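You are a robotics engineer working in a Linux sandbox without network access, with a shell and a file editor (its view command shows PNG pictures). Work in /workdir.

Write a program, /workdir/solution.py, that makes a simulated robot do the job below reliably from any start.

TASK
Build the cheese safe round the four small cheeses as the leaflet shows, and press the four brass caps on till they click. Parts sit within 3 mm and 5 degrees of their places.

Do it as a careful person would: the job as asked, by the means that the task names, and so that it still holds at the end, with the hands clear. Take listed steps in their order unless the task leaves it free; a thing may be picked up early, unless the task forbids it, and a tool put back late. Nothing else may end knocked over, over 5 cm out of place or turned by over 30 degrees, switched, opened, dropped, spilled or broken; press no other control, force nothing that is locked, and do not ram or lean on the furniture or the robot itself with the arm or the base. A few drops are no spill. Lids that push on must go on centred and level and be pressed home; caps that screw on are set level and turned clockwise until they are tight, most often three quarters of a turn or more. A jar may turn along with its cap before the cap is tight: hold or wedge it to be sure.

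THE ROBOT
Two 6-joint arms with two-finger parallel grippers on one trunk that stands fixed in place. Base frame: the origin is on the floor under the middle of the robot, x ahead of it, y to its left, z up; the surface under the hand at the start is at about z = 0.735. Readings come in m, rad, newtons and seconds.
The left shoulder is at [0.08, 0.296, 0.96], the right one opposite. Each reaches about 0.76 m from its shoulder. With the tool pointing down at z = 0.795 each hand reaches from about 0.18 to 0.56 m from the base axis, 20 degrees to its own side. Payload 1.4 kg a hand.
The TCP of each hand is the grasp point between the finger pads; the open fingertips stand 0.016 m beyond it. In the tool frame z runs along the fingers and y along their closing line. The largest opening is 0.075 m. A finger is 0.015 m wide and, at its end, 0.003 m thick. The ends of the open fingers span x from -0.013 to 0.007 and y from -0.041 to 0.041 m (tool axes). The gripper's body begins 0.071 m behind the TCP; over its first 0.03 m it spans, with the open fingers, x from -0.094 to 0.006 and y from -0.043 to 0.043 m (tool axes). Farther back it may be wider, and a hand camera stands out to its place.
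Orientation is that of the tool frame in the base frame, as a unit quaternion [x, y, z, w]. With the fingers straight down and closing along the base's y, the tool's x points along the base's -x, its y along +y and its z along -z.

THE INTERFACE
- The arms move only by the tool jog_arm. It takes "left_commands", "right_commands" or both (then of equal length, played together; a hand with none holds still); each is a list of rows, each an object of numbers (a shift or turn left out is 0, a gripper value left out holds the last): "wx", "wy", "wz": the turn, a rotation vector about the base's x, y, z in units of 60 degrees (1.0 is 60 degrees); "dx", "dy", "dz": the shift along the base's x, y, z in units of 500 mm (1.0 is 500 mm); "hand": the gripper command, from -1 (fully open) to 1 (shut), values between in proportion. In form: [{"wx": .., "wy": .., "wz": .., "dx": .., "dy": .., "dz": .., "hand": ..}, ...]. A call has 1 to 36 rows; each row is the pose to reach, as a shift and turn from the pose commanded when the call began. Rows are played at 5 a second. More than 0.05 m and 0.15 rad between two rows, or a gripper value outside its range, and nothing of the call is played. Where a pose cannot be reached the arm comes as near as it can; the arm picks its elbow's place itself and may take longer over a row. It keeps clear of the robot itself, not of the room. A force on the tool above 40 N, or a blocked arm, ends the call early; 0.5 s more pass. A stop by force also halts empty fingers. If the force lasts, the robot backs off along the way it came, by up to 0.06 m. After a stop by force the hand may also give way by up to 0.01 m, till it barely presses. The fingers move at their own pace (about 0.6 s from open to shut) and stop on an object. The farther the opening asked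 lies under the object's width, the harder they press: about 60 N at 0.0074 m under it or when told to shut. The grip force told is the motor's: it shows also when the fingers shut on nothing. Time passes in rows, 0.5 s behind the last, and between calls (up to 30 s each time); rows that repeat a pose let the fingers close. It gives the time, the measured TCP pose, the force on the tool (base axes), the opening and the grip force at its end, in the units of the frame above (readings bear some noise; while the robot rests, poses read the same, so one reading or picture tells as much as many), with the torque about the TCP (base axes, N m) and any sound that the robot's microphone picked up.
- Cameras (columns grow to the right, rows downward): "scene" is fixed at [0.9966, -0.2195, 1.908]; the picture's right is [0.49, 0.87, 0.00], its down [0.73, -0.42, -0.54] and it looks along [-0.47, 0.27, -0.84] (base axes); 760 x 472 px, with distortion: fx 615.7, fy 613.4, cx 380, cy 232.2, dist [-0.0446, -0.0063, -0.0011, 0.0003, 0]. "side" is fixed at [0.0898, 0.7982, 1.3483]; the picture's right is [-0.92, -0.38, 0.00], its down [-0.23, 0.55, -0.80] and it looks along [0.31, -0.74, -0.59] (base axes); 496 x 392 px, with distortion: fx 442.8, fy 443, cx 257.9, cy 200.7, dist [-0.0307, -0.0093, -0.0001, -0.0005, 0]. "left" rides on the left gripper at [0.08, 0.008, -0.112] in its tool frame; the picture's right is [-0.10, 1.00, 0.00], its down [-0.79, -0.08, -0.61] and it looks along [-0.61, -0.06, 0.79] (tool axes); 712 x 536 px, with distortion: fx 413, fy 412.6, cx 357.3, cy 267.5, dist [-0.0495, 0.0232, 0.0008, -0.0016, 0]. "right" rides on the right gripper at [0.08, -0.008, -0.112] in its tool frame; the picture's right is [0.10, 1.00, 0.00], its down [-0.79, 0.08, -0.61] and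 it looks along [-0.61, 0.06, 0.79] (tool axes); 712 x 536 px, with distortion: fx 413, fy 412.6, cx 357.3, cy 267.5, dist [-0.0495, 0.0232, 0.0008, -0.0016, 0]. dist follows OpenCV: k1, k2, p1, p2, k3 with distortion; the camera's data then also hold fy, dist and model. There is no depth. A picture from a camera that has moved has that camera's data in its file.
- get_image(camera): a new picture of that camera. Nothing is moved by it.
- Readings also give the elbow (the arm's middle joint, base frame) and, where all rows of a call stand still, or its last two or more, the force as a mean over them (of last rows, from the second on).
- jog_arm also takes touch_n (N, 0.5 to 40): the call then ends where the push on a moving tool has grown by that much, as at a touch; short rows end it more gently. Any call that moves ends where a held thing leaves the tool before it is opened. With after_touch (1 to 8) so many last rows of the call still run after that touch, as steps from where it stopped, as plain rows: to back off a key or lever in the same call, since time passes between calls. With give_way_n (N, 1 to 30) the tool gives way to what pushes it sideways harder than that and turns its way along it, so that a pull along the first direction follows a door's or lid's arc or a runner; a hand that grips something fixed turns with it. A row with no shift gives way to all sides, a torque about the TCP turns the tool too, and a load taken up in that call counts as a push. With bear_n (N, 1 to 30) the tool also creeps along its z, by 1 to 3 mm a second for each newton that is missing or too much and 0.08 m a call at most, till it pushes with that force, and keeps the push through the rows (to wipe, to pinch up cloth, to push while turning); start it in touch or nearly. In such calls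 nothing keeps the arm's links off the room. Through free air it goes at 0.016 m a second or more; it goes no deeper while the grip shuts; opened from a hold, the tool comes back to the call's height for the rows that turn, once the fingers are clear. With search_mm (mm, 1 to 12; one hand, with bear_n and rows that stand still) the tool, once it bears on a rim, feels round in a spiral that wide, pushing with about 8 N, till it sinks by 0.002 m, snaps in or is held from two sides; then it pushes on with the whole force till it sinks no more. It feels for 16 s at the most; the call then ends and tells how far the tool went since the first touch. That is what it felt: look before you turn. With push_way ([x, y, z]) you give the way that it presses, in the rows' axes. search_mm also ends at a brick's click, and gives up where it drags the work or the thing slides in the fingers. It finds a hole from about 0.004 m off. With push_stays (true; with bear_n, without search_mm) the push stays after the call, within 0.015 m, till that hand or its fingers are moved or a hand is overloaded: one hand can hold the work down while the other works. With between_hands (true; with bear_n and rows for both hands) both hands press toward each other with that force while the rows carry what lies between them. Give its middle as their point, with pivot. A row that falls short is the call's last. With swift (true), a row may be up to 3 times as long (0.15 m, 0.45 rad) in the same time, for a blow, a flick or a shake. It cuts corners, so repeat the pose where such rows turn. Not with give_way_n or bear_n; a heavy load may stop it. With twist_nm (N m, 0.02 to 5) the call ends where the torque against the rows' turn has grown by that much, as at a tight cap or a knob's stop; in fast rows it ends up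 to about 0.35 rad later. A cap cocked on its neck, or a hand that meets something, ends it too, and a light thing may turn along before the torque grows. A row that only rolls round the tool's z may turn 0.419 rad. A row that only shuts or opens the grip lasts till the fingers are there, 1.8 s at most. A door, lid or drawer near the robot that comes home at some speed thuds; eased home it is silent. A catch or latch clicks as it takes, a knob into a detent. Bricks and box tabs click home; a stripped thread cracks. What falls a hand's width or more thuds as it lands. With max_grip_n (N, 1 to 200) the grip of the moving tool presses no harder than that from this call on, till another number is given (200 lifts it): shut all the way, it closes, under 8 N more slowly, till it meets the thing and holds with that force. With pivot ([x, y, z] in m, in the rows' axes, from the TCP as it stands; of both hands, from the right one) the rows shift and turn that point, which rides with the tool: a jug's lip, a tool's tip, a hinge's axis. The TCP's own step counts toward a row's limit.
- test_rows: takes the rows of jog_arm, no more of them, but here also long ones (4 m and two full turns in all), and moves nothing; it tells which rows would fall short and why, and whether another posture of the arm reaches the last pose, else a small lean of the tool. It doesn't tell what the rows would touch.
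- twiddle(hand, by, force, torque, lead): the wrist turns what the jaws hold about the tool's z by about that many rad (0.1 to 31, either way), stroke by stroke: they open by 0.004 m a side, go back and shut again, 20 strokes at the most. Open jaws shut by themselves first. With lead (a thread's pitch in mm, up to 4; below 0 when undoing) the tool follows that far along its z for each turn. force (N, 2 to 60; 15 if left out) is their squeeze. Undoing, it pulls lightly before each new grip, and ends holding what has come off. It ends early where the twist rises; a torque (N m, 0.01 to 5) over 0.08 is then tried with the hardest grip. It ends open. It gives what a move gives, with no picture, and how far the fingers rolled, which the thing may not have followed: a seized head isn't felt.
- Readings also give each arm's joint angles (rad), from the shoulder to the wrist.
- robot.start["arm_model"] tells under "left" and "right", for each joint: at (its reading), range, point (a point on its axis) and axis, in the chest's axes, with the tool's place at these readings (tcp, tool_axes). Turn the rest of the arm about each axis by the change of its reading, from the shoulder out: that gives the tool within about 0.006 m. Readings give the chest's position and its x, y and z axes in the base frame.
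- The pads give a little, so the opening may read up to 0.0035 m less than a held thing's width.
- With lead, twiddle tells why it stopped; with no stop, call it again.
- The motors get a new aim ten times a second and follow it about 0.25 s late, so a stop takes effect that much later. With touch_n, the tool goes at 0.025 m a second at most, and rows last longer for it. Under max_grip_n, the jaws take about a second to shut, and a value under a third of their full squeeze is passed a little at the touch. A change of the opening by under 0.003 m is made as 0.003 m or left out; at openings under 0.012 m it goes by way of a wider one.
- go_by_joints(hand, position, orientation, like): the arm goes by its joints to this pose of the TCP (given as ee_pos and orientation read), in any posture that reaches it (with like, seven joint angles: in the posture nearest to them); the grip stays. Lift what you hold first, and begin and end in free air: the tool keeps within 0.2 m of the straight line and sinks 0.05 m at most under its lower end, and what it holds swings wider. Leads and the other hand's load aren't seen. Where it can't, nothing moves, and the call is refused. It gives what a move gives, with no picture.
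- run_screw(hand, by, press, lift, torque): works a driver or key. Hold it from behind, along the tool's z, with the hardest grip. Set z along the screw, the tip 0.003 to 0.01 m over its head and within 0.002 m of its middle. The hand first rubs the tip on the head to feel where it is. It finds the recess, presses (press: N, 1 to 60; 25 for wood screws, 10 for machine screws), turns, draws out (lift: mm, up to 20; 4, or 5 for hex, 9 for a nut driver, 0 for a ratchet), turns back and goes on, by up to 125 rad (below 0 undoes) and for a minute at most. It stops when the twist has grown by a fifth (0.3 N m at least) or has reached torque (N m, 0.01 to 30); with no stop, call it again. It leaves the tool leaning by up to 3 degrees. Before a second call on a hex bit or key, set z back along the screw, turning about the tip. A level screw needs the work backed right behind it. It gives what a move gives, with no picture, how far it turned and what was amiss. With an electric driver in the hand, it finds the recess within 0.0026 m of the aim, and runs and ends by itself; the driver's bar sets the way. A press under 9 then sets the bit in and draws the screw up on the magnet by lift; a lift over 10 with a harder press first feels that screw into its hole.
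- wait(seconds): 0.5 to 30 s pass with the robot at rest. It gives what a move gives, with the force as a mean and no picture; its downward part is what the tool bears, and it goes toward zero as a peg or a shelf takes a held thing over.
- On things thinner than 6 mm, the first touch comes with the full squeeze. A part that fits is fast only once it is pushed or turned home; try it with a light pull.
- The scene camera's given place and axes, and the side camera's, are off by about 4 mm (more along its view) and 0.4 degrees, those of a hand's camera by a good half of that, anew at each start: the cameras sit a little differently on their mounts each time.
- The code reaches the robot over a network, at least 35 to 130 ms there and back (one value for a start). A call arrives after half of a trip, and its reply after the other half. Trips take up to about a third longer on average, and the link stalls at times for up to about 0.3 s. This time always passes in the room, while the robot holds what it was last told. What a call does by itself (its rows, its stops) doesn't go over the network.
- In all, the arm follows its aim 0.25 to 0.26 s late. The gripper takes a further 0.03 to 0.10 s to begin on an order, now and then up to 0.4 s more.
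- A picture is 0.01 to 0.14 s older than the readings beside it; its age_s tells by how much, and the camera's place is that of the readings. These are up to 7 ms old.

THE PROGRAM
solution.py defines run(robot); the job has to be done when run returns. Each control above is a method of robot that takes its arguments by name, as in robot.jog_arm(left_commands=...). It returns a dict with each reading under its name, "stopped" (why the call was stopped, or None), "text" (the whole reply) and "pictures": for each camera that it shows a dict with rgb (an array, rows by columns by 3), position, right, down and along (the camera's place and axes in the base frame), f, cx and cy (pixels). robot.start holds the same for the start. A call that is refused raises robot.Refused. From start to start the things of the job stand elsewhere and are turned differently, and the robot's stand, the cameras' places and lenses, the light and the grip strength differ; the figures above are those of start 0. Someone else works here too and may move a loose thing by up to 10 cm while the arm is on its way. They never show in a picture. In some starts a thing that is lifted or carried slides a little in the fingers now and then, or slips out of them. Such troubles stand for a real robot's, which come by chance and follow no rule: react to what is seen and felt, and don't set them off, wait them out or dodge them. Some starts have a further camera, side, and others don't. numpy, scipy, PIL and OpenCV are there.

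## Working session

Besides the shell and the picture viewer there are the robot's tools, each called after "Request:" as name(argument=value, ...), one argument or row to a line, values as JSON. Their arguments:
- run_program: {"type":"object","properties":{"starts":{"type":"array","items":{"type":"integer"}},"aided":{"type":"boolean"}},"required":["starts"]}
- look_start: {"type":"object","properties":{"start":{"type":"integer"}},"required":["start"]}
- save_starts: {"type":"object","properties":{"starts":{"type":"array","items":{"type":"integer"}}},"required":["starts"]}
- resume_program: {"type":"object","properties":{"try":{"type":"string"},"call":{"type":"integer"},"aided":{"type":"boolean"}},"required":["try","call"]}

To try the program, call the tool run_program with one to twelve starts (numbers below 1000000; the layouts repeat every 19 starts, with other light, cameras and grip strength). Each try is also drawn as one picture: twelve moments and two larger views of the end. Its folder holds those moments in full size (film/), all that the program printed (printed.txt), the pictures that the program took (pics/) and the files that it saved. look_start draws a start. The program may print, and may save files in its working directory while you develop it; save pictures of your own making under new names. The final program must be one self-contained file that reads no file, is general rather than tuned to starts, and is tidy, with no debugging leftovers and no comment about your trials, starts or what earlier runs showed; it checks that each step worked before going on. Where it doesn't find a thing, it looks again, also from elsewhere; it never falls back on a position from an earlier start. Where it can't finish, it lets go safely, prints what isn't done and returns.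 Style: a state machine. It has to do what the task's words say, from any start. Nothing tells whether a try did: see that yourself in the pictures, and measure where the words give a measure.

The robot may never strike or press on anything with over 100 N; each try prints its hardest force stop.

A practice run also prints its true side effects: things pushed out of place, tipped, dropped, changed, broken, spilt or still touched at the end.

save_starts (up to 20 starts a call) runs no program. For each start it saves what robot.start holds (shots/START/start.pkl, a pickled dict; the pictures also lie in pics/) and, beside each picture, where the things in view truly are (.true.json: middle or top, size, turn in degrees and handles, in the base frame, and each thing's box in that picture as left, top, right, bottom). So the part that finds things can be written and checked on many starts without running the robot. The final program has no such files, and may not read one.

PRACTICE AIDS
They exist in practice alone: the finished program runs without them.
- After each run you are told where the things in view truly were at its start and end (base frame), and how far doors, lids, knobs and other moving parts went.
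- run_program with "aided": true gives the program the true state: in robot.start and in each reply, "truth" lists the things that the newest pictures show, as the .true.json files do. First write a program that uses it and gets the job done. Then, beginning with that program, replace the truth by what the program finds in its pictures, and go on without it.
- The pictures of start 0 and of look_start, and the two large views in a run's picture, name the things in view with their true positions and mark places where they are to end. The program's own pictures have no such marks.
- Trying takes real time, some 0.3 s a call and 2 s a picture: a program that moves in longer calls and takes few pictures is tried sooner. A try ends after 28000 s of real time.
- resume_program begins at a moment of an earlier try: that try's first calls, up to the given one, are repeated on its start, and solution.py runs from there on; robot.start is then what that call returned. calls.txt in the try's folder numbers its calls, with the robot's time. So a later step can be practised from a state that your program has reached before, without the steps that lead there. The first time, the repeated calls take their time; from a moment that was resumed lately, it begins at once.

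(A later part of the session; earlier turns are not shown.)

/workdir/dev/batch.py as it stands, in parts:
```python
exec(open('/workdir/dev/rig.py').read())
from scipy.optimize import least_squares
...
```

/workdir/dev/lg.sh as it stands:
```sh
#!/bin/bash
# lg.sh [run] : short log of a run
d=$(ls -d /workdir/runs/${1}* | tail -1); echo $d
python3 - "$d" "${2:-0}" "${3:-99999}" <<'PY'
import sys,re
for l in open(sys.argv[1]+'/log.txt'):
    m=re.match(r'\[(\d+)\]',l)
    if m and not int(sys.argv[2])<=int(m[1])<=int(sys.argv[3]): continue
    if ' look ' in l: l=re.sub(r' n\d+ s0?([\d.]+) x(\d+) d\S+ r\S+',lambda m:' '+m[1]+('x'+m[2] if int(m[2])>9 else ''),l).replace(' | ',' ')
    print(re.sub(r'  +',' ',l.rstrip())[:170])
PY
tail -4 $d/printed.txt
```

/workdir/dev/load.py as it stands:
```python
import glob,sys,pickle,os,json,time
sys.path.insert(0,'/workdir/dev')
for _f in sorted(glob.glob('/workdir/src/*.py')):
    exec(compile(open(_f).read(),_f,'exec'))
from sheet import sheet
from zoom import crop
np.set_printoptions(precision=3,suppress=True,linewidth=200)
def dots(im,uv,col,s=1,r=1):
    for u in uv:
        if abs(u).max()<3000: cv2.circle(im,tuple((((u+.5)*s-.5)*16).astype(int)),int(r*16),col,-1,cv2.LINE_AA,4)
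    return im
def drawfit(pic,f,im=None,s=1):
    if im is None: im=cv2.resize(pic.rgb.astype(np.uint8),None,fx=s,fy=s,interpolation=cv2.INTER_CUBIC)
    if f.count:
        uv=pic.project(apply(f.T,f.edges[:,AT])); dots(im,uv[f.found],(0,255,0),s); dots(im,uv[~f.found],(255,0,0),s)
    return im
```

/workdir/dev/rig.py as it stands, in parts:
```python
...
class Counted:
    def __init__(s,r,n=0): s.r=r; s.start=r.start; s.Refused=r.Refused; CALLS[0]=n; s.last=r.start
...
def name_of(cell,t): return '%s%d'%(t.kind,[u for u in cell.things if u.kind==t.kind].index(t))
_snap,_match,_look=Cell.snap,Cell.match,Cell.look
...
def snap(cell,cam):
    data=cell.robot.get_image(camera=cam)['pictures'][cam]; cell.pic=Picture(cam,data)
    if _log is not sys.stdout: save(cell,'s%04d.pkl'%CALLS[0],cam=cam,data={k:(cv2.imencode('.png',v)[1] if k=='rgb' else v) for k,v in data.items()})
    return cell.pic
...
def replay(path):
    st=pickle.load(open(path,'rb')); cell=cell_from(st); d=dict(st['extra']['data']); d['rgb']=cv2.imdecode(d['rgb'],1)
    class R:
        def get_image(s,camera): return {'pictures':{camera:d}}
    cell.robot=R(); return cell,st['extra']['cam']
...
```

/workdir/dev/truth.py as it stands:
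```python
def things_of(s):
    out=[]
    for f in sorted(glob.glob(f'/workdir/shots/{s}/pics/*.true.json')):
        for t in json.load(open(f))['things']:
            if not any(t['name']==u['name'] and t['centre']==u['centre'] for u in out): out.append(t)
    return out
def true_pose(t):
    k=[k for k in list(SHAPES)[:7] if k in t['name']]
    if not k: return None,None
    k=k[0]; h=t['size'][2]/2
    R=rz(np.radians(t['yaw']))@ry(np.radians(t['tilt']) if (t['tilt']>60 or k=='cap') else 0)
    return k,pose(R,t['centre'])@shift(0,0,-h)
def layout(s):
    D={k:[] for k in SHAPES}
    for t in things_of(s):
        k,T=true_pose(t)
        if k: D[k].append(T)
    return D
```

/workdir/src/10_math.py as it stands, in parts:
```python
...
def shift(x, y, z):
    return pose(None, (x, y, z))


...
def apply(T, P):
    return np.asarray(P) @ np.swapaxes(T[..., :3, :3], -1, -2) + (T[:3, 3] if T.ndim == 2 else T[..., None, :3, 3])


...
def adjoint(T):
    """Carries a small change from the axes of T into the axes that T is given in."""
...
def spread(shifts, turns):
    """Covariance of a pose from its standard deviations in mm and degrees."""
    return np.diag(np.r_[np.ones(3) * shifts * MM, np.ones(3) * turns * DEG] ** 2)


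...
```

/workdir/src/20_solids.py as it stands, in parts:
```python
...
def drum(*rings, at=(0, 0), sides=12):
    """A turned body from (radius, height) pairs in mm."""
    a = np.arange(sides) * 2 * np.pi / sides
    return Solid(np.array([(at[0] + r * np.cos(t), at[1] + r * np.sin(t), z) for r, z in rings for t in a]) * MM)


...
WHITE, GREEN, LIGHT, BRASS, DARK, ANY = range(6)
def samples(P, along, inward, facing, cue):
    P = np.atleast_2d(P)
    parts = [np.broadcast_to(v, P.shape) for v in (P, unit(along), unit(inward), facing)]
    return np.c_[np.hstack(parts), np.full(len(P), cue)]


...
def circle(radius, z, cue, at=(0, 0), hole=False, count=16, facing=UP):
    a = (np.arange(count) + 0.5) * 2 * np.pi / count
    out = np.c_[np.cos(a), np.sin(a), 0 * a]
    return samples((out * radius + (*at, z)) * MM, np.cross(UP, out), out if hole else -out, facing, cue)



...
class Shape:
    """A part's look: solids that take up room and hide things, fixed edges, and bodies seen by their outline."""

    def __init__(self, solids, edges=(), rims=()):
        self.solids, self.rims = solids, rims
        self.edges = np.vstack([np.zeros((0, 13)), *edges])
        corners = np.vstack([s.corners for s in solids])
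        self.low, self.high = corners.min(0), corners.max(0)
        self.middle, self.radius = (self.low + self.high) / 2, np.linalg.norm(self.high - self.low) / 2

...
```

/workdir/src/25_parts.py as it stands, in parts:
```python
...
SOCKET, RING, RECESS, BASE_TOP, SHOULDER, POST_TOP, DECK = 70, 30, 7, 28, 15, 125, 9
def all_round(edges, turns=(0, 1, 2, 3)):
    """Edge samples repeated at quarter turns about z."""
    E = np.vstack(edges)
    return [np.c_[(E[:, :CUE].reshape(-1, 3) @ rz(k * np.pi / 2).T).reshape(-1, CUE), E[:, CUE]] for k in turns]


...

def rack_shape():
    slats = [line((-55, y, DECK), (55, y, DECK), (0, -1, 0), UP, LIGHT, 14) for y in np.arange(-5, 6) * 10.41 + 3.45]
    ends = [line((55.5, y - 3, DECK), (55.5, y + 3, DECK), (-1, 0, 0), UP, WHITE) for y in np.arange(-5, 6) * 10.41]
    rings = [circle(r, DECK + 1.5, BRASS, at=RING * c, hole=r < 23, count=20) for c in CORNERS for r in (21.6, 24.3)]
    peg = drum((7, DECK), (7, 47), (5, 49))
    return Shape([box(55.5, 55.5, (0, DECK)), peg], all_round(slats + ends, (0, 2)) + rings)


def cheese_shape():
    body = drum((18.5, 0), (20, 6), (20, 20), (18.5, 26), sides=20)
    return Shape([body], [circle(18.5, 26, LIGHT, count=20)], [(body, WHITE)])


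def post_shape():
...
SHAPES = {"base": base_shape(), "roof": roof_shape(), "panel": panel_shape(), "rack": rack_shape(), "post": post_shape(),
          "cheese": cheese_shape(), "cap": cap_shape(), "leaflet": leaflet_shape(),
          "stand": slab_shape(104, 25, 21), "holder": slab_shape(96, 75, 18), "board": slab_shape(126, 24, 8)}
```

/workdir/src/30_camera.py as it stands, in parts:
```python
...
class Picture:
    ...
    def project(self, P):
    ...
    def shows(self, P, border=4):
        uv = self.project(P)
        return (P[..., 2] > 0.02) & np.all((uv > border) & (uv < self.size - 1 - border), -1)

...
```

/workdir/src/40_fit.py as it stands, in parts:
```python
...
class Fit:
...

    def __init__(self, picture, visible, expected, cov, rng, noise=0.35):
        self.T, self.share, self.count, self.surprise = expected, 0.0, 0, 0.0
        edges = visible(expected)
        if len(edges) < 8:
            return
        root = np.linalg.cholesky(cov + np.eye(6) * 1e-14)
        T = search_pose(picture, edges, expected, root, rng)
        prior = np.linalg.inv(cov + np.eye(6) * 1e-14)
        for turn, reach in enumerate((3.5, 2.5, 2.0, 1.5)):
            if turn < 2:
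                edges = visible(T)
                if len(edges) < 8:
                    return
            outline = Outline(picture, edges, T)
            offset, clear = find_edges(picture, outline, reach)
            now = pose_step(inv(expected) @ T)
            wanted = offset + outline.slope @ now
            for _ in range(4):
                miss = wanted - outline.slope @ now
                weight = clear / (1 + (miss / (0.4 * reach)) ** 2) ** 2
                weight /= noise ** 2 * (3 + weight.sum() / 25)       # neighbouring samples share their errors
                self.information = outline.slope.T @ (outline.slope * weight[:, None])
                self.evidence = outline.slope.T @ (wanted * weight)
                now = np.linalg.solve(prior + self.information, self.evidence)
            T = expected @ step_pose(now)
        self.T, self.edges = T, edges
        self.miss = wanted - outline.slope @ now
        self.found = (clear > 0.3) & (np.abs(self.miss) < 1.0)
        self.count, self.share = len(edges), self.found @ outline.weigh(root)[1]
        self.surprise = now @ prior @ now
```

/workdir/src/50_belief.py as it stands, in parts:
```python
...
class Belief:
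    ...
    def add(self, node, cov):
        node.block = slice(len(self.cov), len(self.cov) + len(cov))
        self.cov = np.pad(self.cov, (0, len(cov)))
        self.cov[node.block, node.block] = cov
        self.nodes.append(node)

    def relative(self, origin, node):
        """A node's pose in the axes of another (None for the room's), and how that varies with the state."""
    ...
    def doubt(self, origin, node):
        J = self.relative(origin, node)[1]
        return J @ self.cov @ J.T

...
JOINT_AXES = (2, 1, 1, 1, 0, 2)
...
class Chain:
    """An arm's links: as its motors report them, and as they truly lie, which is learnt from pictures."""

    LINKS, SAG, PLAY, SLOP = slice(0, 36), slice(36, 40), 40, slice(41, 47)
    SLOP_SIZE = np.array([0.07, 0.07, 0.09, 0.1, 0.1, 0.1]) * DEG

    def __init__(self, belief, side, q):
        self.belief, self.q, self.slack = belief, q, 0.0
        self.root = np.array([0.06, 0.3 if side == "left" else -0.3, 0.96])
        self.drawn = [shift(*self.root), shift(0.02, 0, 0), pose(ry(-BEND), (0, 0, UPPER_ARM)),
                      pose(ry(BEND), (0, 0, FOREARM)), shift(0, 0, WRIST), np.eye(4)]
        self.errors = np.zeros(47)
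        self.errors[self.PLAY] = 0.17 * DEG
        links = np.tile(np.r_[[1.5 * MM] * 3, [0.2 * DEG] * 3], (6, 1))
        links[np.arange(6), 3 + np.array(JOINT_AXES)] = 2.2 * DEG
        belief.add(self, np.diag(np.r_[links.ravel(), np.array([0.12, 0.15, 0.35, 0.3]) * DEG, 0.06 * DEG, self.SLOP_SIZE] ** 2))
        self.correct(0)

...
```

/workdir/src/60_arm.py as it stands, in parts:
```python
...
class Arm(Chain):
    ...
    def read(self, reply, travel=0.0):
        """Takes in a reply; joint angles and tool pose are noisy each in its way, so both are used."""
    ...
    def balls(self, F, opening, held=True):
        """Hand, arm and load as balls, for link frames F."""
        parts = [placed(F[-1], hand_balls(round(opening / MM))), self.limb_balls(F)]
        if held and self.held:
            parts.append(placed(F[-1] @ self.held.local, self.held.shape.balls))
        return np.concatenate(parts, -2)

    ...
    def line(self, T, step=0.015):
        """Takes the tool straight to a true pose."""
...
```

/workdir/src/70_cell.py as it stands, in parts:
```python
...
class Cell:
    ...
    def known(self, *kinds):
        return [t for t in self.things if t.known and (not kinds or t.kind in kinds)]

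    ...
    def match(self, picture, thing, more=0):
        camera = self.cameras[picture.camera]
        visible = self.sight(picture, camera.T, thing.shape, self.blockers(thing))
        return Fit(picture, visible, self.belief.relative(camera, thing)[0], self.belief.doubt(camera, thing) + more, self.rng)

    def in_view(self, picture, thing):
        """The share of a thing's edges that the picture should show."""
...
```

```bash
cd /workdir; python3 - <<'EOF'
import re
p='src/50_belief.py'; s=open(p).read()
s=s.replace("""        self.errors[self.PLAY] = 0.17 * DEG
        links = np.tile(np.r_[[1.5 * MM] * 3, [0.2 * DEG] * 3], (6, 1))
        links[np.arange(6), 3 + np.array(JOINT_AXES)] = 2.2 * DEG
        belief.add(self, np.diag(np.r_[links.ravel(), np.array([0.12, 0.15, 0.35, 0.3]) * DEG, 0.06 * DEG, self.SLOP_SIZE] ** 2))
""","""        self.errors[self.SAG], self.errors[self.PLAY] = np.array([0.03, 0.03, 0.4, 0.4]) * DEG, 0.15 * DEG
        links = np.repeat([(7 * MM, 0.7 * DEG)] + [(0.7 * MM, 0.08 * DEG)] * 5, 3, 1)
        links[np.arange(6), 3 + np.array(JOINT_AXES)] = np.array([1.5, 1.5, 1.5, 2.5, 2.5, 3]) * DEG
        belief.add(self, np.diag(np.r_[links.ravel(), np.array([0.06, 0.08, 0.25, 0.3, 0.05]) * DEG, self.SLOP_SIZE] ** 2))
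""")
s=s.replace("SLOP_SIZE = np.array([0.07, 0.07, 0.09, 0.1, 0.1, 0.1]) * DEG","SLOP_SIZE = np.array([0.1, 0.07, 0.08, 0.12, 0.1, 0.1]) * DEG")
open(p,'w').write(s)
EOF
dev/lg.sh 016 0 40; cat dev/zoom.py
```

```text
/workdir/runs/016_start0
[1] 0.8717270534688336
[2] 0.9833567718263356
[3] look scene 0.5s base0 .95 roof0 .99 rack0 .71 panel3 .96 panel2 .94 panel1 .93 post3 .81 post2 .77 post1 .81 post0 .87 panel0 .78 cap0 .82 leaflet0 .95 cheese3 .92 ch
[4] look side 0.5s base0 .93 roof0 .64 panel0 .93 panel1 .89 panel2 .85 panel3 .94 post0 .93 post1 .93 post2 .89 post3 .78 !rack0 .52 cheese0 .54 cheese1 .69 cheese2 .86 
[7] look right 0.3s roof0 1.00 base0 .91 panel1 .90 rack0 .78
[9] look right 0.2s base0 .94 rack0 .72 panel1 .56 panel2 .98
[12] look left 0.3s base0 1.00 rack0 .67 post2 .87 panel3 .97
[12] == choose
[12] costs [0.54]
[12] move rack left [ 0.52 -0.05 0.73] [0.44 0.13 0.76] 30 [ 0. 0. 38.] 0.0
[12] == reach
[16] look left 0.1s rack0 .55
[16] == grasp
[18] look left 0.1s rack0 .60
[20] grasp miss [-0.6 -1.11 1.32]
[21] opening 12.6 60.4
[23] look left 0.3s !rack0 .51 !rack0 .52 !rack0 .52 !rack0 .51
[23] in hand [ 1.08 -0. 1.11 -0.19 0.08 -0.03]
[23] == carry
[25] look left 0.4s base0 .97 !rack0 .50 !rack0 .51 !rack0 .51 !rack0 .50
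[25] offset [ 2.72 7.21 26.52 1.31 -0.67 0.15] [1.19 1.73 1.39 1.89 1.35 0.96]
[28] look right 0.2s base0 .86 rack0 .58 post1 .71 post0 .72
[28] offset [-0.51 1.16 20.25 0.1 0.58 0.46] [0.57 0.14 0.31 0.23 0.22 0.14]
[29] look left 0.4s base0 .90 !rack0 .44 !rack0 .46x24 !rack0 .48 !rack0 .50
[29] offset [-0.47 1.16 20.23 0.11 0.57 0.45] [0.55 0.14 0.31 0.23 0.22 0.14]
[29] == tuck
[34] touch [ 0.27 13.74 5.09 3.91 1.39 0.21] [-1.31 0.59 2.29]
[35] slide [ 2.22 6.72 4.62 3.15 1.25 -0.16] [-3.56 -1.32 2.14]
[36] right [1.54 6.43 2.9 2.22 0.81 0.05] [-1.19 0.2 7.96]
[36] == press_home
[37] press [ 0.25 6.92 2.28 1.52 0.64 -0.25] [-3.08 2.08 10.31]
[37] == release
  File "<string>", line 97, in drive
  File "/workdir/src/80_build.py", line 66, in reach
    raise Trouble("not there")
<run_path>.Trouble: not there
import cv2,numpy as np
def crop(im,x0,y0,x1,y1,s,gamma=1.0,grid=10):
    c=cv2.resize(im[y0:y1,x0:x1],None,fx=s,fy=s,interpolation=cv2.INTER_CUBIC)
    if gamma!=1: c=(255*(c/255.)**gamma).astype(np.uint8)
    c=np.ascontiguousarray(c)
    if grid:
        for x in range(-(-x0//grid)*grid,x1,grid):
            X=int((x-x0+.5)*s); cv2.line(c,(X,0),(X,6),(255,0,255),1)
            if x%(2*grid)==0: cv2.putText(c,str(x),(X-10,17),0,0.35,(255,0,255),1)
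        for y in range(-(-y0//grid)*grid,y1,grid):
            Y=int((y-y0+.5)*s); cv2.line(c,(0,Y),(6,Y),(255,0,255),1)
            if y%(2*grid)==0: cv2.putText(c,str(y),(8,Y+4),0,0.35,(255,0,255),1)
    return c
```

```bash
cd /workdir; cat dev/ortho.py; cat > dev/t3.py <<'EOF'
exec(open('/workdir/dev/rig.py').read())
ims=[]
for n in (16,18,23,28):
    cell,cam=replay('runs/016_start0/s%04d.pkl'%n); pic=cell.snap(cam); t=cell.known('rack')[0]
    T=cell.belief.relative(cell.cameras[cam],t)[0]; uv=pic.project(apply(T,t.shape.balls[:,:3])); lo=np.maximum(uv.min(0)-10,0).astype(int); hi=np.minimum(uv.max(0)+10,pic.size).astype(int)
    c=pic.rgb[lo[1]:hi[1],lo[0]:hi[0]].astype(np.uint8); s=min(750/c.shape[1],600/c.shape[0]); c=cv2.resize(c,None,fx=s,fy=s,interpolation=cv2.INTER_CUBIC)
    im=np.zeros((600,750,3),np.uint8); im[:c.shape[0],:c.shape[1]]=c[:600,:750]; ims.append(im)
cv2.imwrite('v/a.png',np.vstack([np.hstack(ims[:2]),np.hstack(ims[2:])])[:,:,::-1])
EOF
python3 dev/t3.py
```

```text
def ortho(pic,C,z,x0=.15,x1=.95,y0=-.45,y1=.6,res=.001):
    X,Y=np.meshgrid(np.arange(x1,x0,-res),np.arange(y1,y0,-res),indexing='ij')
    P=apply(inv(C),np.c_[X.ravel(),Y.ravel(),np.full(X.size,z)]); uv=pic.project(P).reshape(*X.shape,2)
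    im=cv2.remap(pic.rgb.astype(np.uint8),uv[...,0].astype('f4'),uv[...,1].astype('f4'),cv2.INTER_CUBIC)
    for x in np.arange(np.ceil(x0*20)/20,x1,.05):
        r=int((x1-x)/res); cv2.putText(im,'%.2f'%x,(0,r+4),0,.4,(0,255,255)); 
        for y in np.arange(np.ceil(y0*20)/20,y1,.05): cv2.drawMarker(im,(int((y1-y)/res),r),(0,255,255),0,5)
    for y in np.arange(np.ceil(y0*10)/10,y1,.1): cv2.putText(im,'%.1f'%y,(int((y1-y)/res)-10,12),0,.4,(0,255,255))
    return im
```

View /workdir/v/a.png

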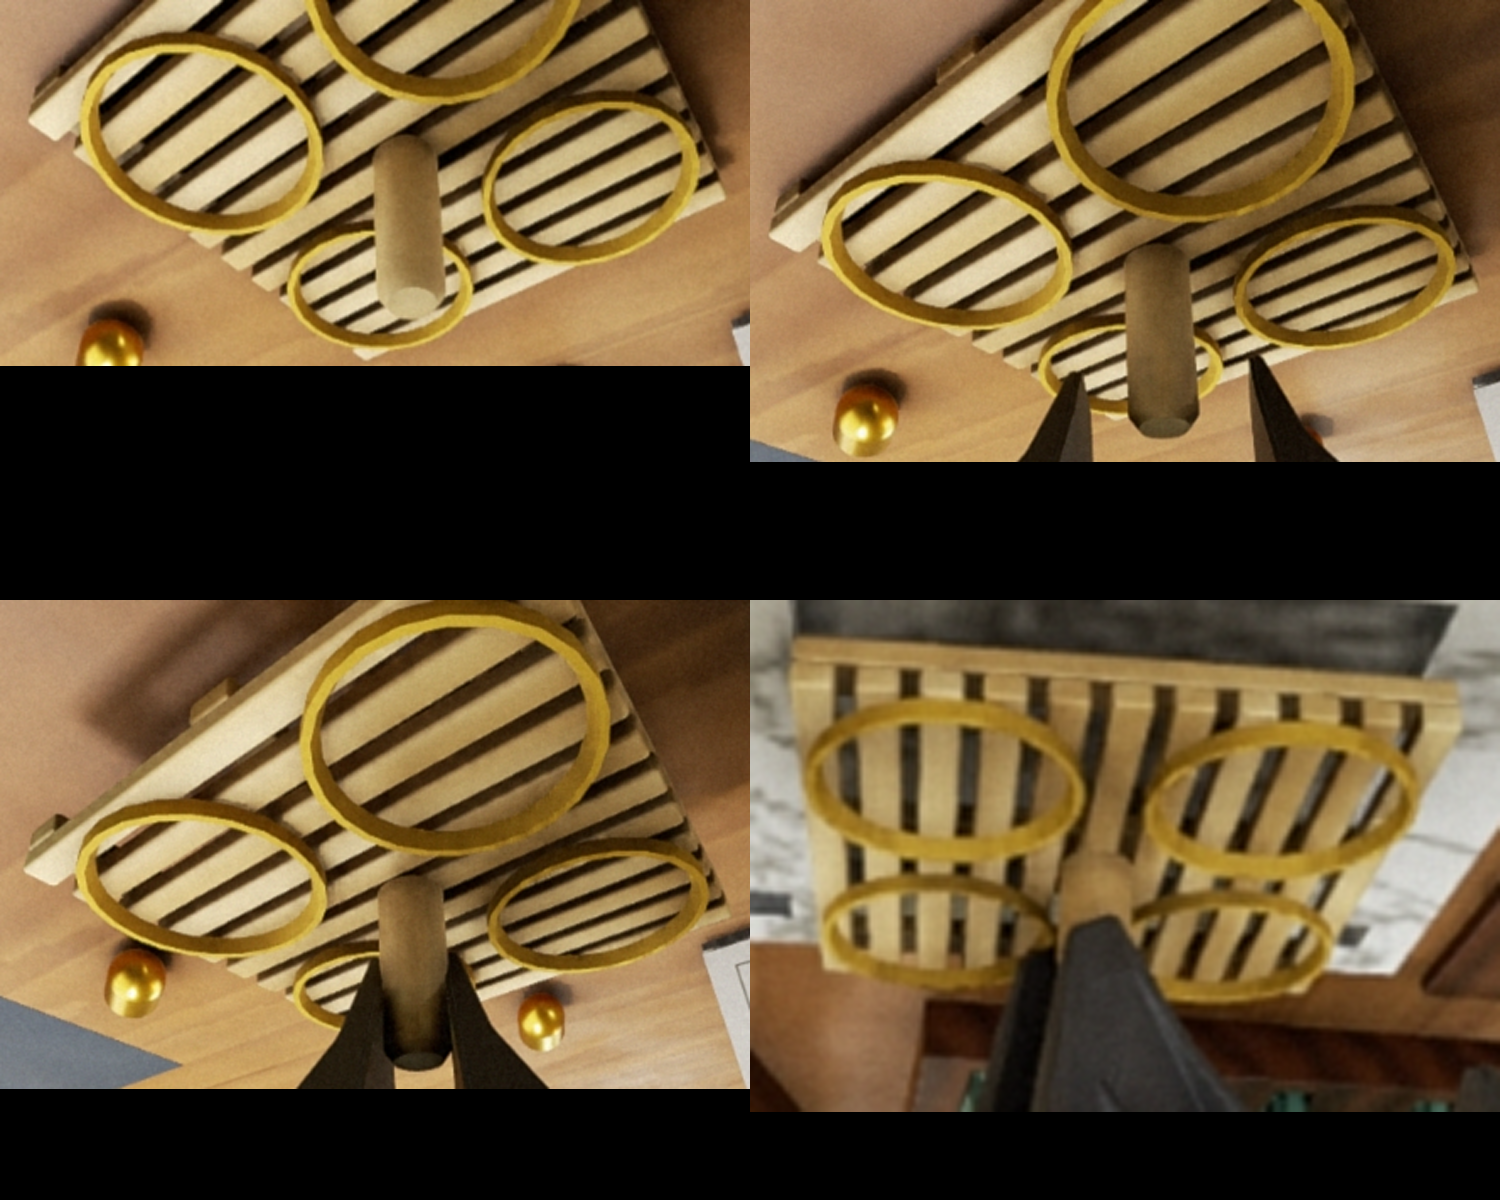

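```bash
cd /workdir; cat > dev/t3.py <<'EOF'
exec(open('/workdir/dev/rig.py').read())
def rack(ri=22,ro=24,z1=14,w=3.5,pitch=10.3,L=55.5,R=30,deck=9):
    ys=np.arange(-5,6)*pitch
    slats=[line((-L,y,deck),(L,y,deck),(0,-1,0),UP,LIGHT,14) for y in ys+w]
    ends=[line((L,y-3,deck),(L,y+3,deck),(-1,0,0),UP,ANY) for y in ys]
    a=(np.arange(20)+.5)*2*np.pi/20; out=np.c_[np.cos(a),np.sin(a),0*a]; rings=[]
    for r,z,s in ((ro,deck,1),(ri,z1,1),(ri,deck,-1),(ro,z1,-1)):
        rings.append(samples((out*r+(R,R,z))*MM,np.cross(UP,out),out*((ri+ro)/2-r)+UP*((deck+z1)/2-z),out*s,BRASS))
    peg=drum((7,deck),(7,46),(4.5,49),sides=16)
    return Shape([box(55.5,55.5,(0,deck)),peg],all_round(slats+ends,(0,2))+all_round(rings))
S=[]
for n in (7,9,16,18,23,25,28,29):
    cell,cam=replay('runs/016_start0/s%04d.pkl'%n); S.append((cell,cell.snap(cam),cell.known('rack')[0]))
def ev(show=False,**k):
    sh=rack(**k); out=[]; ims=[]
    for cell,pic,t in S:
        t.shape=sh; cell.rng=np.random.default_rng(0); f=_match(cell,pic,t,spread(.7,.4)); out.append((f.share,np.mean(np.minimum(np.abs(f.miss),1.5))))
        if show:
            im=drawfit(pic,f,None,2); uv=pic.project(apply(f.T,t.shape.balls[:,:3]))*2; lo=np.maximum(uv.min(0)-10,0).astype(int); hi=np.minimum(uv.max(0)+10,pic.size*2).astype(int)
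            c=im[lo[1]:hi[1],lo[0]:hi[0]]; s=min(750/c.shape[1],500/c.shape[0]); c=cv2.resize(c,None,fx=s,fy=s); im=np.zeros((500,750,3),np.uint8); im[:c.shape[0],:c.shape[1]]=c[:500,:750]; ims.append(im)
    if show: print(np.array(out).T); cv2.imwrite('v/a.png',np.vstack([np.hstack(ims[2:4]),np.hstack([ims[4],ims[6]])])[:,:,::-1])
    return np.mean(out,0)
P=dict(ri=22,ro=24,z1=14,w=3.5,pitch=10.3,L=55.5,R=30); st=dict(ri=.4,ro=.4,z1=.6,w=.2,pitch=.06,L=.5,R=.3); best=ev(**P)
for it in range(3):
    for k in P:
        for s in (1,-1):
            while True:
                Q=dict(P); Q[k]+=s*st[k]; e=ev(**Q)
                if e[1]<best[1]: P,best=Q,e
                else: break
    print(P,best); st={k:v*.6 for k,v in st.items()}
ev(True,**P)
EOF
time python3 dev/t3.py
```

```text
{'ri': 22, 'ro': 23.6, 'z1': 14, 'w': 3.5, 'pitch': 10.360000000000001, 'L': 55.5, 'R': 30} [0.64 0.65]
{'ri': 22, 'ro': 23.6, 'z1': 14, 'w': 3.5, 'pitch': 10.360000000000001, 'L': 55.8, 'R': 30} [0.65 0.64]
{'ri': 22, 'ro': 23.744, 'z1': 13.784, 'w': 3.5, 'pitch': 10.4032, 'L': 55.8, 'R': 30} [0.66 0.63]
[[0.29 0.75 0.73 0.75 0.71 0.73 0.7  0.66]
 [1.06 0.5  0.55 0.54 0.57 0.57 0.59 0.64]]
real	0m17.412s
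user	0m17.410s
sys	0m0.295s
```

View /workdir/v/a.png

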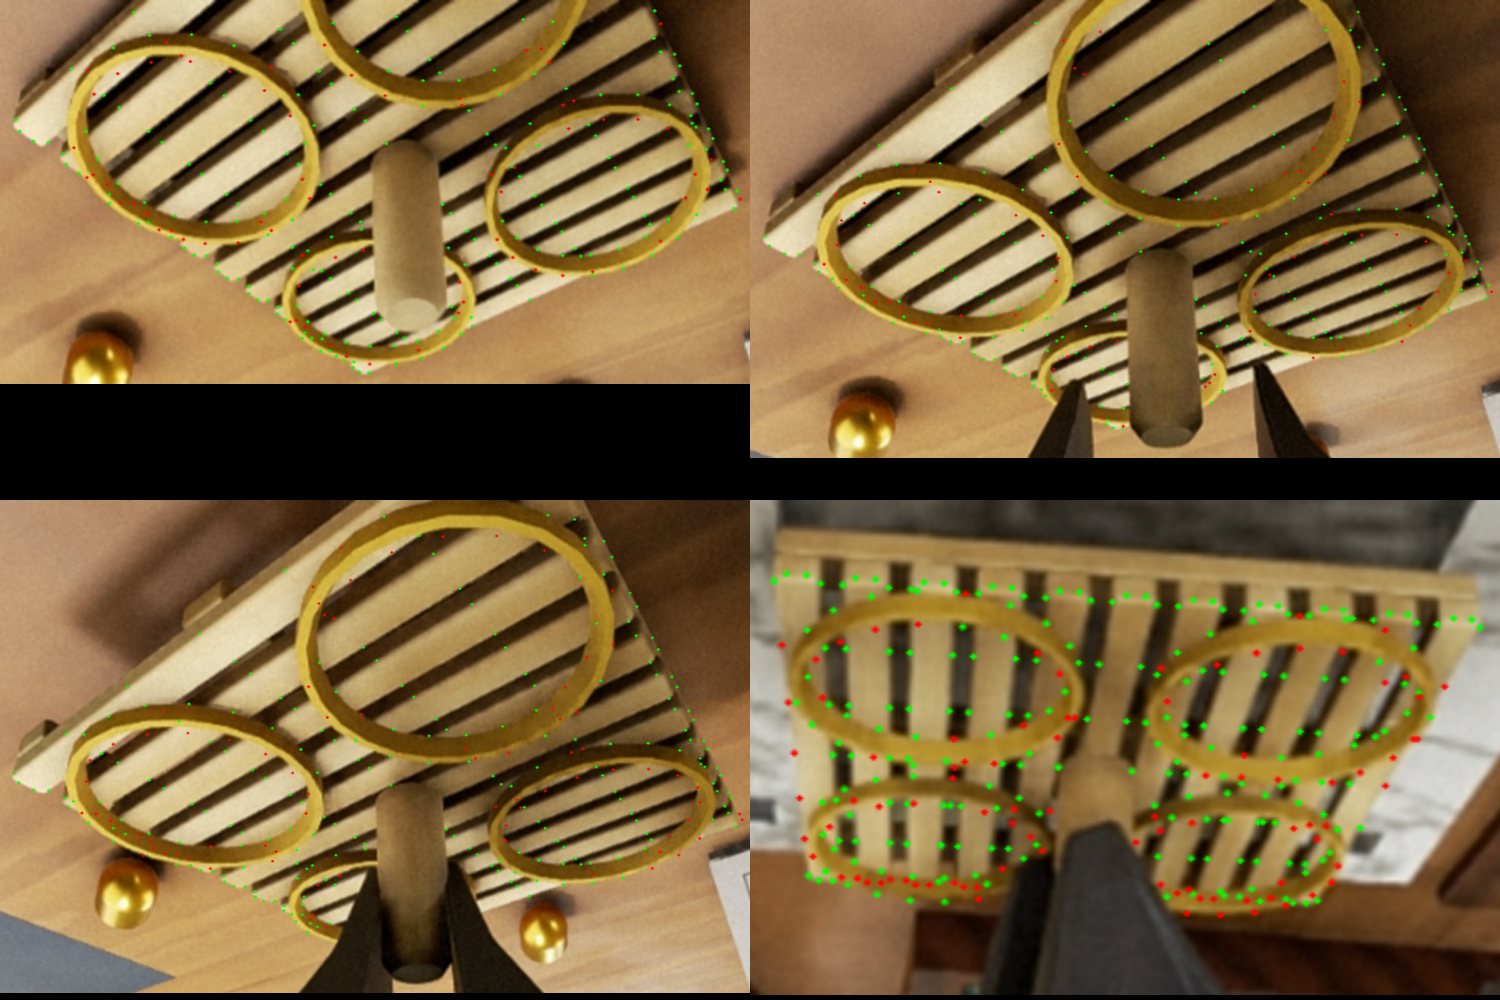

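```bash
cd /workdir; python3 - <<'EOF'
p='src/25_parts.py'; s=open(p).read()
a=s.index('def rack_shape'); b=s.index('def cheese_shape')
s=s[:a]+'''def rack_shape():
    middles = np.arange(-5, 6) * 10.4
    slats = np.vstack([line((-55, y, DECK), (55, y, DECK), (0, -1, 0), UP, LIGHT if y < 55 else ANY, 9) for y in middles + 3.5])
    slats = slats[np.abs(np.linalg.norm(np.abs(slats[:, :2]) / MM - RING, axis=1) - 23) > 5]
    ends = [line((55.6, y - 3, DECK), (55.6, y + 3, DECK), (-1, 0, 0), UP, ANY)[:1] for y in middles]
    out = circle(1 / MM, 0, BRASS, count=20)[:, AT]
    rings = [samples((out * r + (RING, RING, z)) * MM, np.cross(UP, out), out * (22.9 - r) + UP * (11.5 - z), out * side, BRASS)
             for r, z, side in ((23.8, DECK, 1), (22, 14, 1), (22, DECK, -1), (23.8, 14, -1))]
    peg = drum((7, DECK), (7, 46), (4.5, 49), sides=16)
    return Shape([box(55.5, 55.5, (0, DECK)), peg], all_round([slats] + ends, (0, 2)) + all_round(rings))


'''+s[b:]
open(p,'w').write(s)
EOF
dev/lg.sh 016 38 110 | grep -E "look|move|opening"; cat > dev/t3.py <<'EOF'
exec(open('/workdir/dev/rig.py').read())
ims=[]
for f in sorted(glob.glob('runs/016_start0/s0*.pkl')):
    cell,cam=replay(f); pic=cell.snap(cam); n=int(f[-8:-4])
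    if n<12: continue
    for t in cell.known('cheese'):
        T=cell.belief.relative(cell.cameras[cam],t)[0]; c=apply(T,t.shape.middle)
        if not pic.shows(c[None],10)[0] or c[2]>.24: continue
        uv=pic.project(c[None])[0]; r=413*.04/c[2]
        im=cv2.warpAffine(pic.rgb.astype(np.uint8),np.array([[125/r,0,125-uv[0]*125/r],[0,125/r,125-uv[1]*125/r]]),(250,250),flags=cv2.INTER_CUBIC); cv2.putText(im,'%d %s'%(n,name_of(cell,t)),(3,14),0,.5,(255,0,255)); ims.append(im)
print(len(ims)); ims=ims[::max(1,len(ims)//24)][:24]
while len(ims)%6: ims.append(ims[0]*0)
cv2.imwrite('v/a.png',np.vstack([np.hstack(ims[i:i+6]) for i in range(0,len(ims),6)])[:,:,::-1])
EOF
python3 dev/t3.py
```

```text
[41] look right 0.2s base0 .84 rack0 .69x20 post1 .68 post0 .72
[42] look left 0.3s base0 1.00 !rack0 .48x14 !rack0 .48x10 !rack0 .54 !rack0 .56
[42] move cheese left [0.28 0.02 0.74] [0.4 0.15 0.77] 0 [ 0. 0. 21.] 0.0
[46] look left 0.2s !roof0 .21 cheese3 .31x28 cheese3 .18 cheese3 .87x14
[48] look left 0.1s !roof0 .78x33 cheese3 .75
[51] opening 38.9 7.7
[53] look left 0.1s !roof0 .83x35 cheese3 .63
[55] look left 0.3s base0 1.00 rack0 .65x11 !roof0 .50 !cheese3 .38 !cheese3 .34 !cheese3 .38 !cheese3 .30
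[59] look right 0.2s base0 .83x11 rack0 .59 panel2 .92 panel1 .97 cheese3 .59
[60] look left 0.3s base0 1.00 rack0 .72 !roof0 .42 !cheese3 .25 !cheese3 .25 !cheese3 .39 !cheese3 .37
[65] look right 0.2s base0 .90 rack0 .57 panel1 1.00 panel2 .97 cheese3 .65
[66] look left 0.2s base0 .99 rack0 .72 !cheese3 .27 !cheese3 .27 !cheese3 .45 !cheese3 .32
[70] look right 0.2s base0 .91 rack0 .55 panel1 1.00 panel2 .98 cheese3 .61 rack0 .55
[71] look left 0.2s base0 1.00 rack0 .72 !cheese3 .27 !cheese3 .27 !cheese3 .45 !cheese3 .40
[77] look right 0.4s base0 .94 !rack0 .54 panel1 .97 panel2 .98 !cheese3 .36 !rack0 .54 !rack0 .57 !rack0 .54 !cheese3 .47 !cheese3 .46 !cheese3 .58
[78] look left 0.2s base0 1.00 rack0 .69 !roof0 .49 cheese3 .65
[78] move cheese left [0.29 0.1 0.74] [0.4 0.09 0.77] 0 [ 0. 0. 21.] 0.0
[83] look left 0.1s base0 .98x13 cheese2 .75
[85] look left 0.1s cheese2 .77
[88] opening 39.199999999999996 6.8
[90] look left 0.2s base0 1.00 cheese2 .65
[92] look left 0.3s base0 1.00 rack0 .65 roof0 .72 !cheese2 .23 !cheese2 .22 !cheese2 .20 !cheese2 .36
[95] look right 0.3s base0 .99 roof0 .79 !rack0 .50 post3 .75 cheese2 .58 !rack0 .50 !rack0 .55 !rack0 .54
[96] look left 0.2s base0 1.00 rack0 .56 roof0 .74 !cheese2 .22 !cheese2 .22 !cheese2 .33 !cheese2 .33
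[101] look right 0.3s base0 1.00 roof0 .74 post3 .66 !rack0 .51 cheese2 .59 !rack0 .50 !rack0 .59 !rack0 .57
[102] look left 0.2s base0 1.00 rack0 .64 roof0 .76 !cheese2 .23 !cheese2 .23 !cheese2 .39 !cheese2 .31
[107] look right 0.3s base0 1.00 roof0 .74 post3 .64 !rack0 .51 cheese2 .77 !rack0 .51 !rack0 .57 !rack0 .60
[108] look left 0.2s base0 1.00 rack0 .57 roof0 .76 !cheese2 .26 !cheese2 .26 !cheese2 .38 !cheese2 .37x10
52
```

View /workdir/v/a.png

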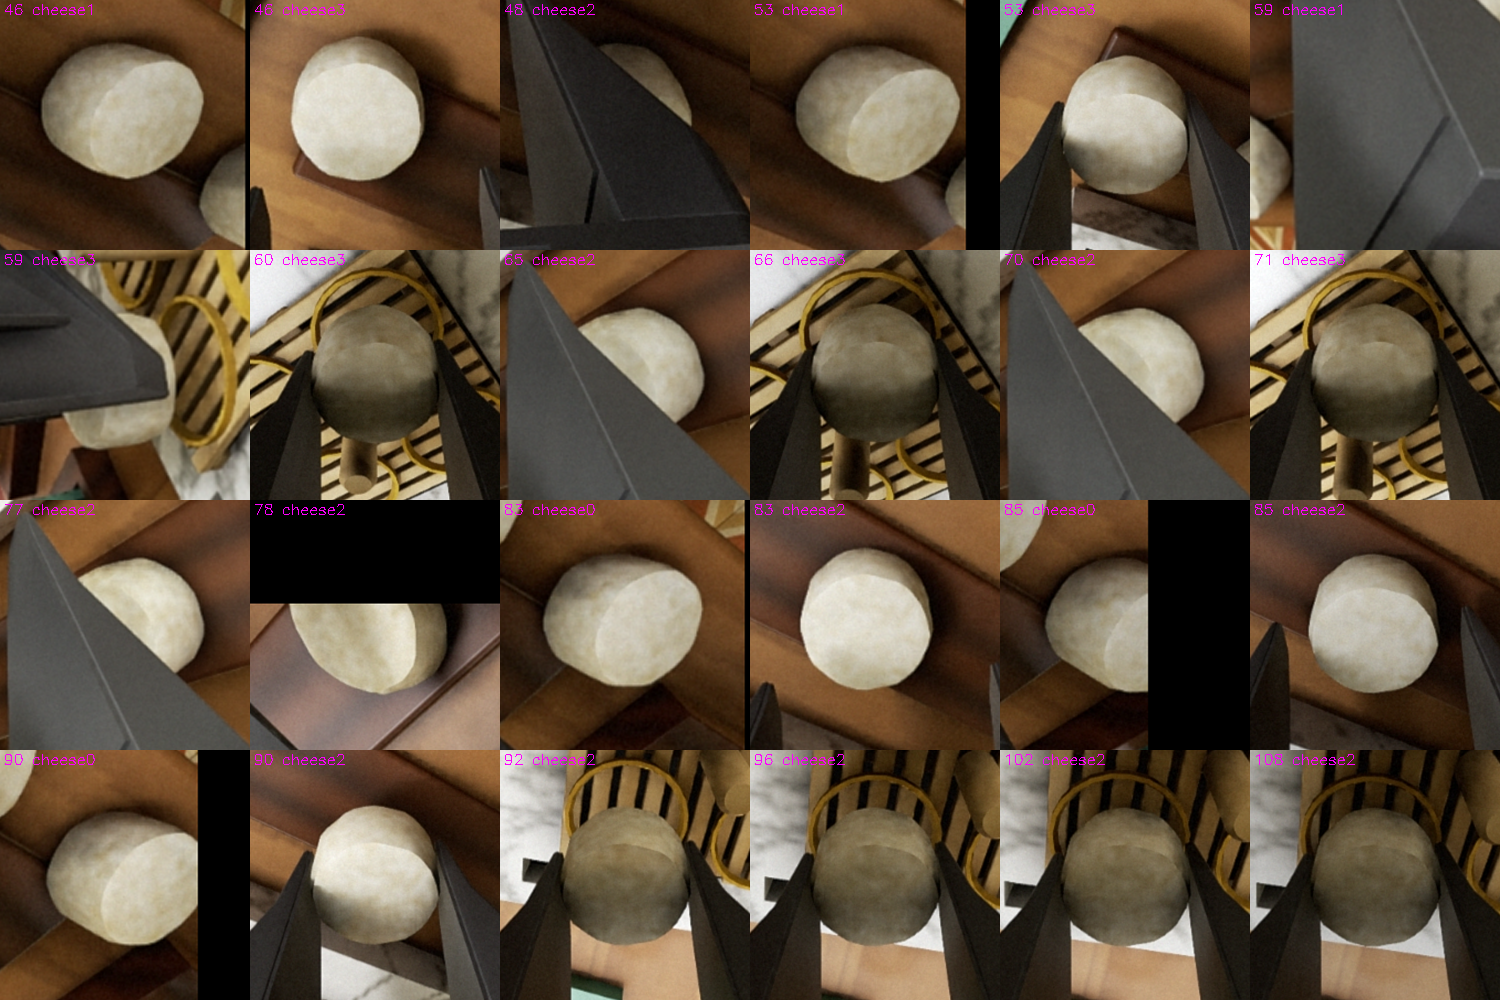

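```bash
cd /workdir; python3 - <<'EOF'
def sub(p,*pairs):
    s=open(p).read()
    for a,b in pairs:
        assert s.count(a)==1,(p,a,s.count(a)); s=s.replace(a,b)
    open(p,'w').write(s)
open('dev/ed.py','w').write('''def sub(p,*pairs):
    p='/workdir/src/'+p if '/' not in p else p
    s=open(p).read()
    for a,b in pairs:
        assert s.count(a)==1,(p,a,s.count(a)); s=s.replace(a,b)
    open(p,'w').write(s)
def block(p,a,b,new):
    p='/workdir/src/'+p if '/' not in p else p
    s=open(p).read(); i=s.index(a); j=len(s) if b is None else s.index(b,i+1); open(p,'w').write(s[:i]+new+s[j:])
''')
sub('src/20_solids.py',("""    def __init__(self, solids, edges=(), rims=()):
        self.solids, self.rims = solids, rims
""","""    def __init__(self, solids, edges=(), rims=(), rough=0.0):
        self.solids, self.rims, self.rough = solids, rims, rough * MM
"""))
sub('src/25_parts.py',("""def cheese_shape():
    body = drum((18.5, 0), (20, 6), (20, 20), (18.5, 26), sides=20)
    return Shape([body], [circle(18.5, 26, LIGHT, count=20)], [(body, WHITE)])""","""def cheese_shape(cue):
    body = drum((18.5, 0), (20, 7), (20, 19), (18.5, 26), sides=20)
    return Shape([body], [circle(18.5, 26, ANY, count=16)], [(body, cue)], rough=0.7)"""),
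('"cheese": cheese_shape(), ','"cheese": cheese_shape(WHITE), "shaded cheese": cheese_shape(ANY), '))
sub('src/40_fit.py',("def __init__(self, picture, visible, expected, cov, rng, noise=0.35):","def __init__(self, picture, visible, expected, cov, rng, rough=0.0):"),
("""        for turn, reach in enumerate((3.5, 2.5, 2.0, 1.5)):""","""        blur = np.hypot(1, rough * picture.focal[0] / np.linalg.norm(T[:3, 3]))
        for turn, reach in enumerate(np.array([2.5, 1.5, 1.0, 0.5]) + blur * np.array([1, 1, 1, 1]) + 0.5 * (blur - 1)):"""),
("weight /= noise ** 2 *","weight /= (0.35 * blur) ** 2 *"),("(np.abs(self.miss) < 1.0)","(np.abs(self.miss) < blur)"))
sub('src/70_cell.py',("self.belief.doubt(camera, thing) + more, self.rng)","self.belief.doubt(camera, thing) + more,\n                   self.rng, thing.shape.rough)"))
EOF
sed -i 's/np.array(\[2.5, 1.5, 1.0, 0.5\]) + blur \* np.array(\[1, 1, 1, 1\]) + 0.5 \* (blur - 1)/np.array([2, 1, 0.5, 0]) + 1.5 * blur/' src/40_fit.py
cat > dev/t3.py <<'EOF'
exec(open('/workdir/dev/rig.py').read())
ims=[]
for n in (46,48,53,55,59,60,66,71,77,78,83,85,90,92,95,96,102,108):
    cell,cam=replay('runs/016_start0/s%04d.pkl'%n); pic=cell.snap(cam)
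    for t in cell.known('cheese'):
        T=cell.belief.relative(cell.cameras[cam],t)[0]; c=apply(T,t.shape.middle)
        if not pic.shows(c[None],10)[0] or c[2]>.3 or cell.in_view(pic,t)<.3: continue
        if t.parent is not None: t.shape=SHAPES['shaded cheese']
        A=adjoint(shift(0,0,.013)); f=_match(cell,pic,t,A@spread(2,np.array([1,1,0])*(12 if t.parent is None else 2))@A.T)
        uv=pic.project(c[None])[0]*2; r=826*.035/c[2]; im=drawfit(pic,f,None,2)
        im=cv2.warpAffine(im,np.array([[125/r,0,125-uv[0]*125/r],[0,125/r,125-uv[1]*125/r]]),(250,250),flags=cv2.INTER_CUBIC); W=cell.cameras[cam].T@f.T
        cv2.putText(im,'%d %s %.2f %s'%(n,name_of(cell,t)[-1],f.share,(W[:2,2]/DEG).round()),(3,14),0,.5,(255,0,255)); ims.append(im)
print(len(ims)); ims=ims[::max(1,len(ims)//24)][:24]
while len(ims)%6: ims.append(ims[0]*0)
cv2.imwrite('v/a.png',np.vstack([np.hstack(ims[i:i+6]) for i in range(0,len(ims),6)])[:,:,::-1])
EOF
python3 dev/t3.py
```

```text
37
```

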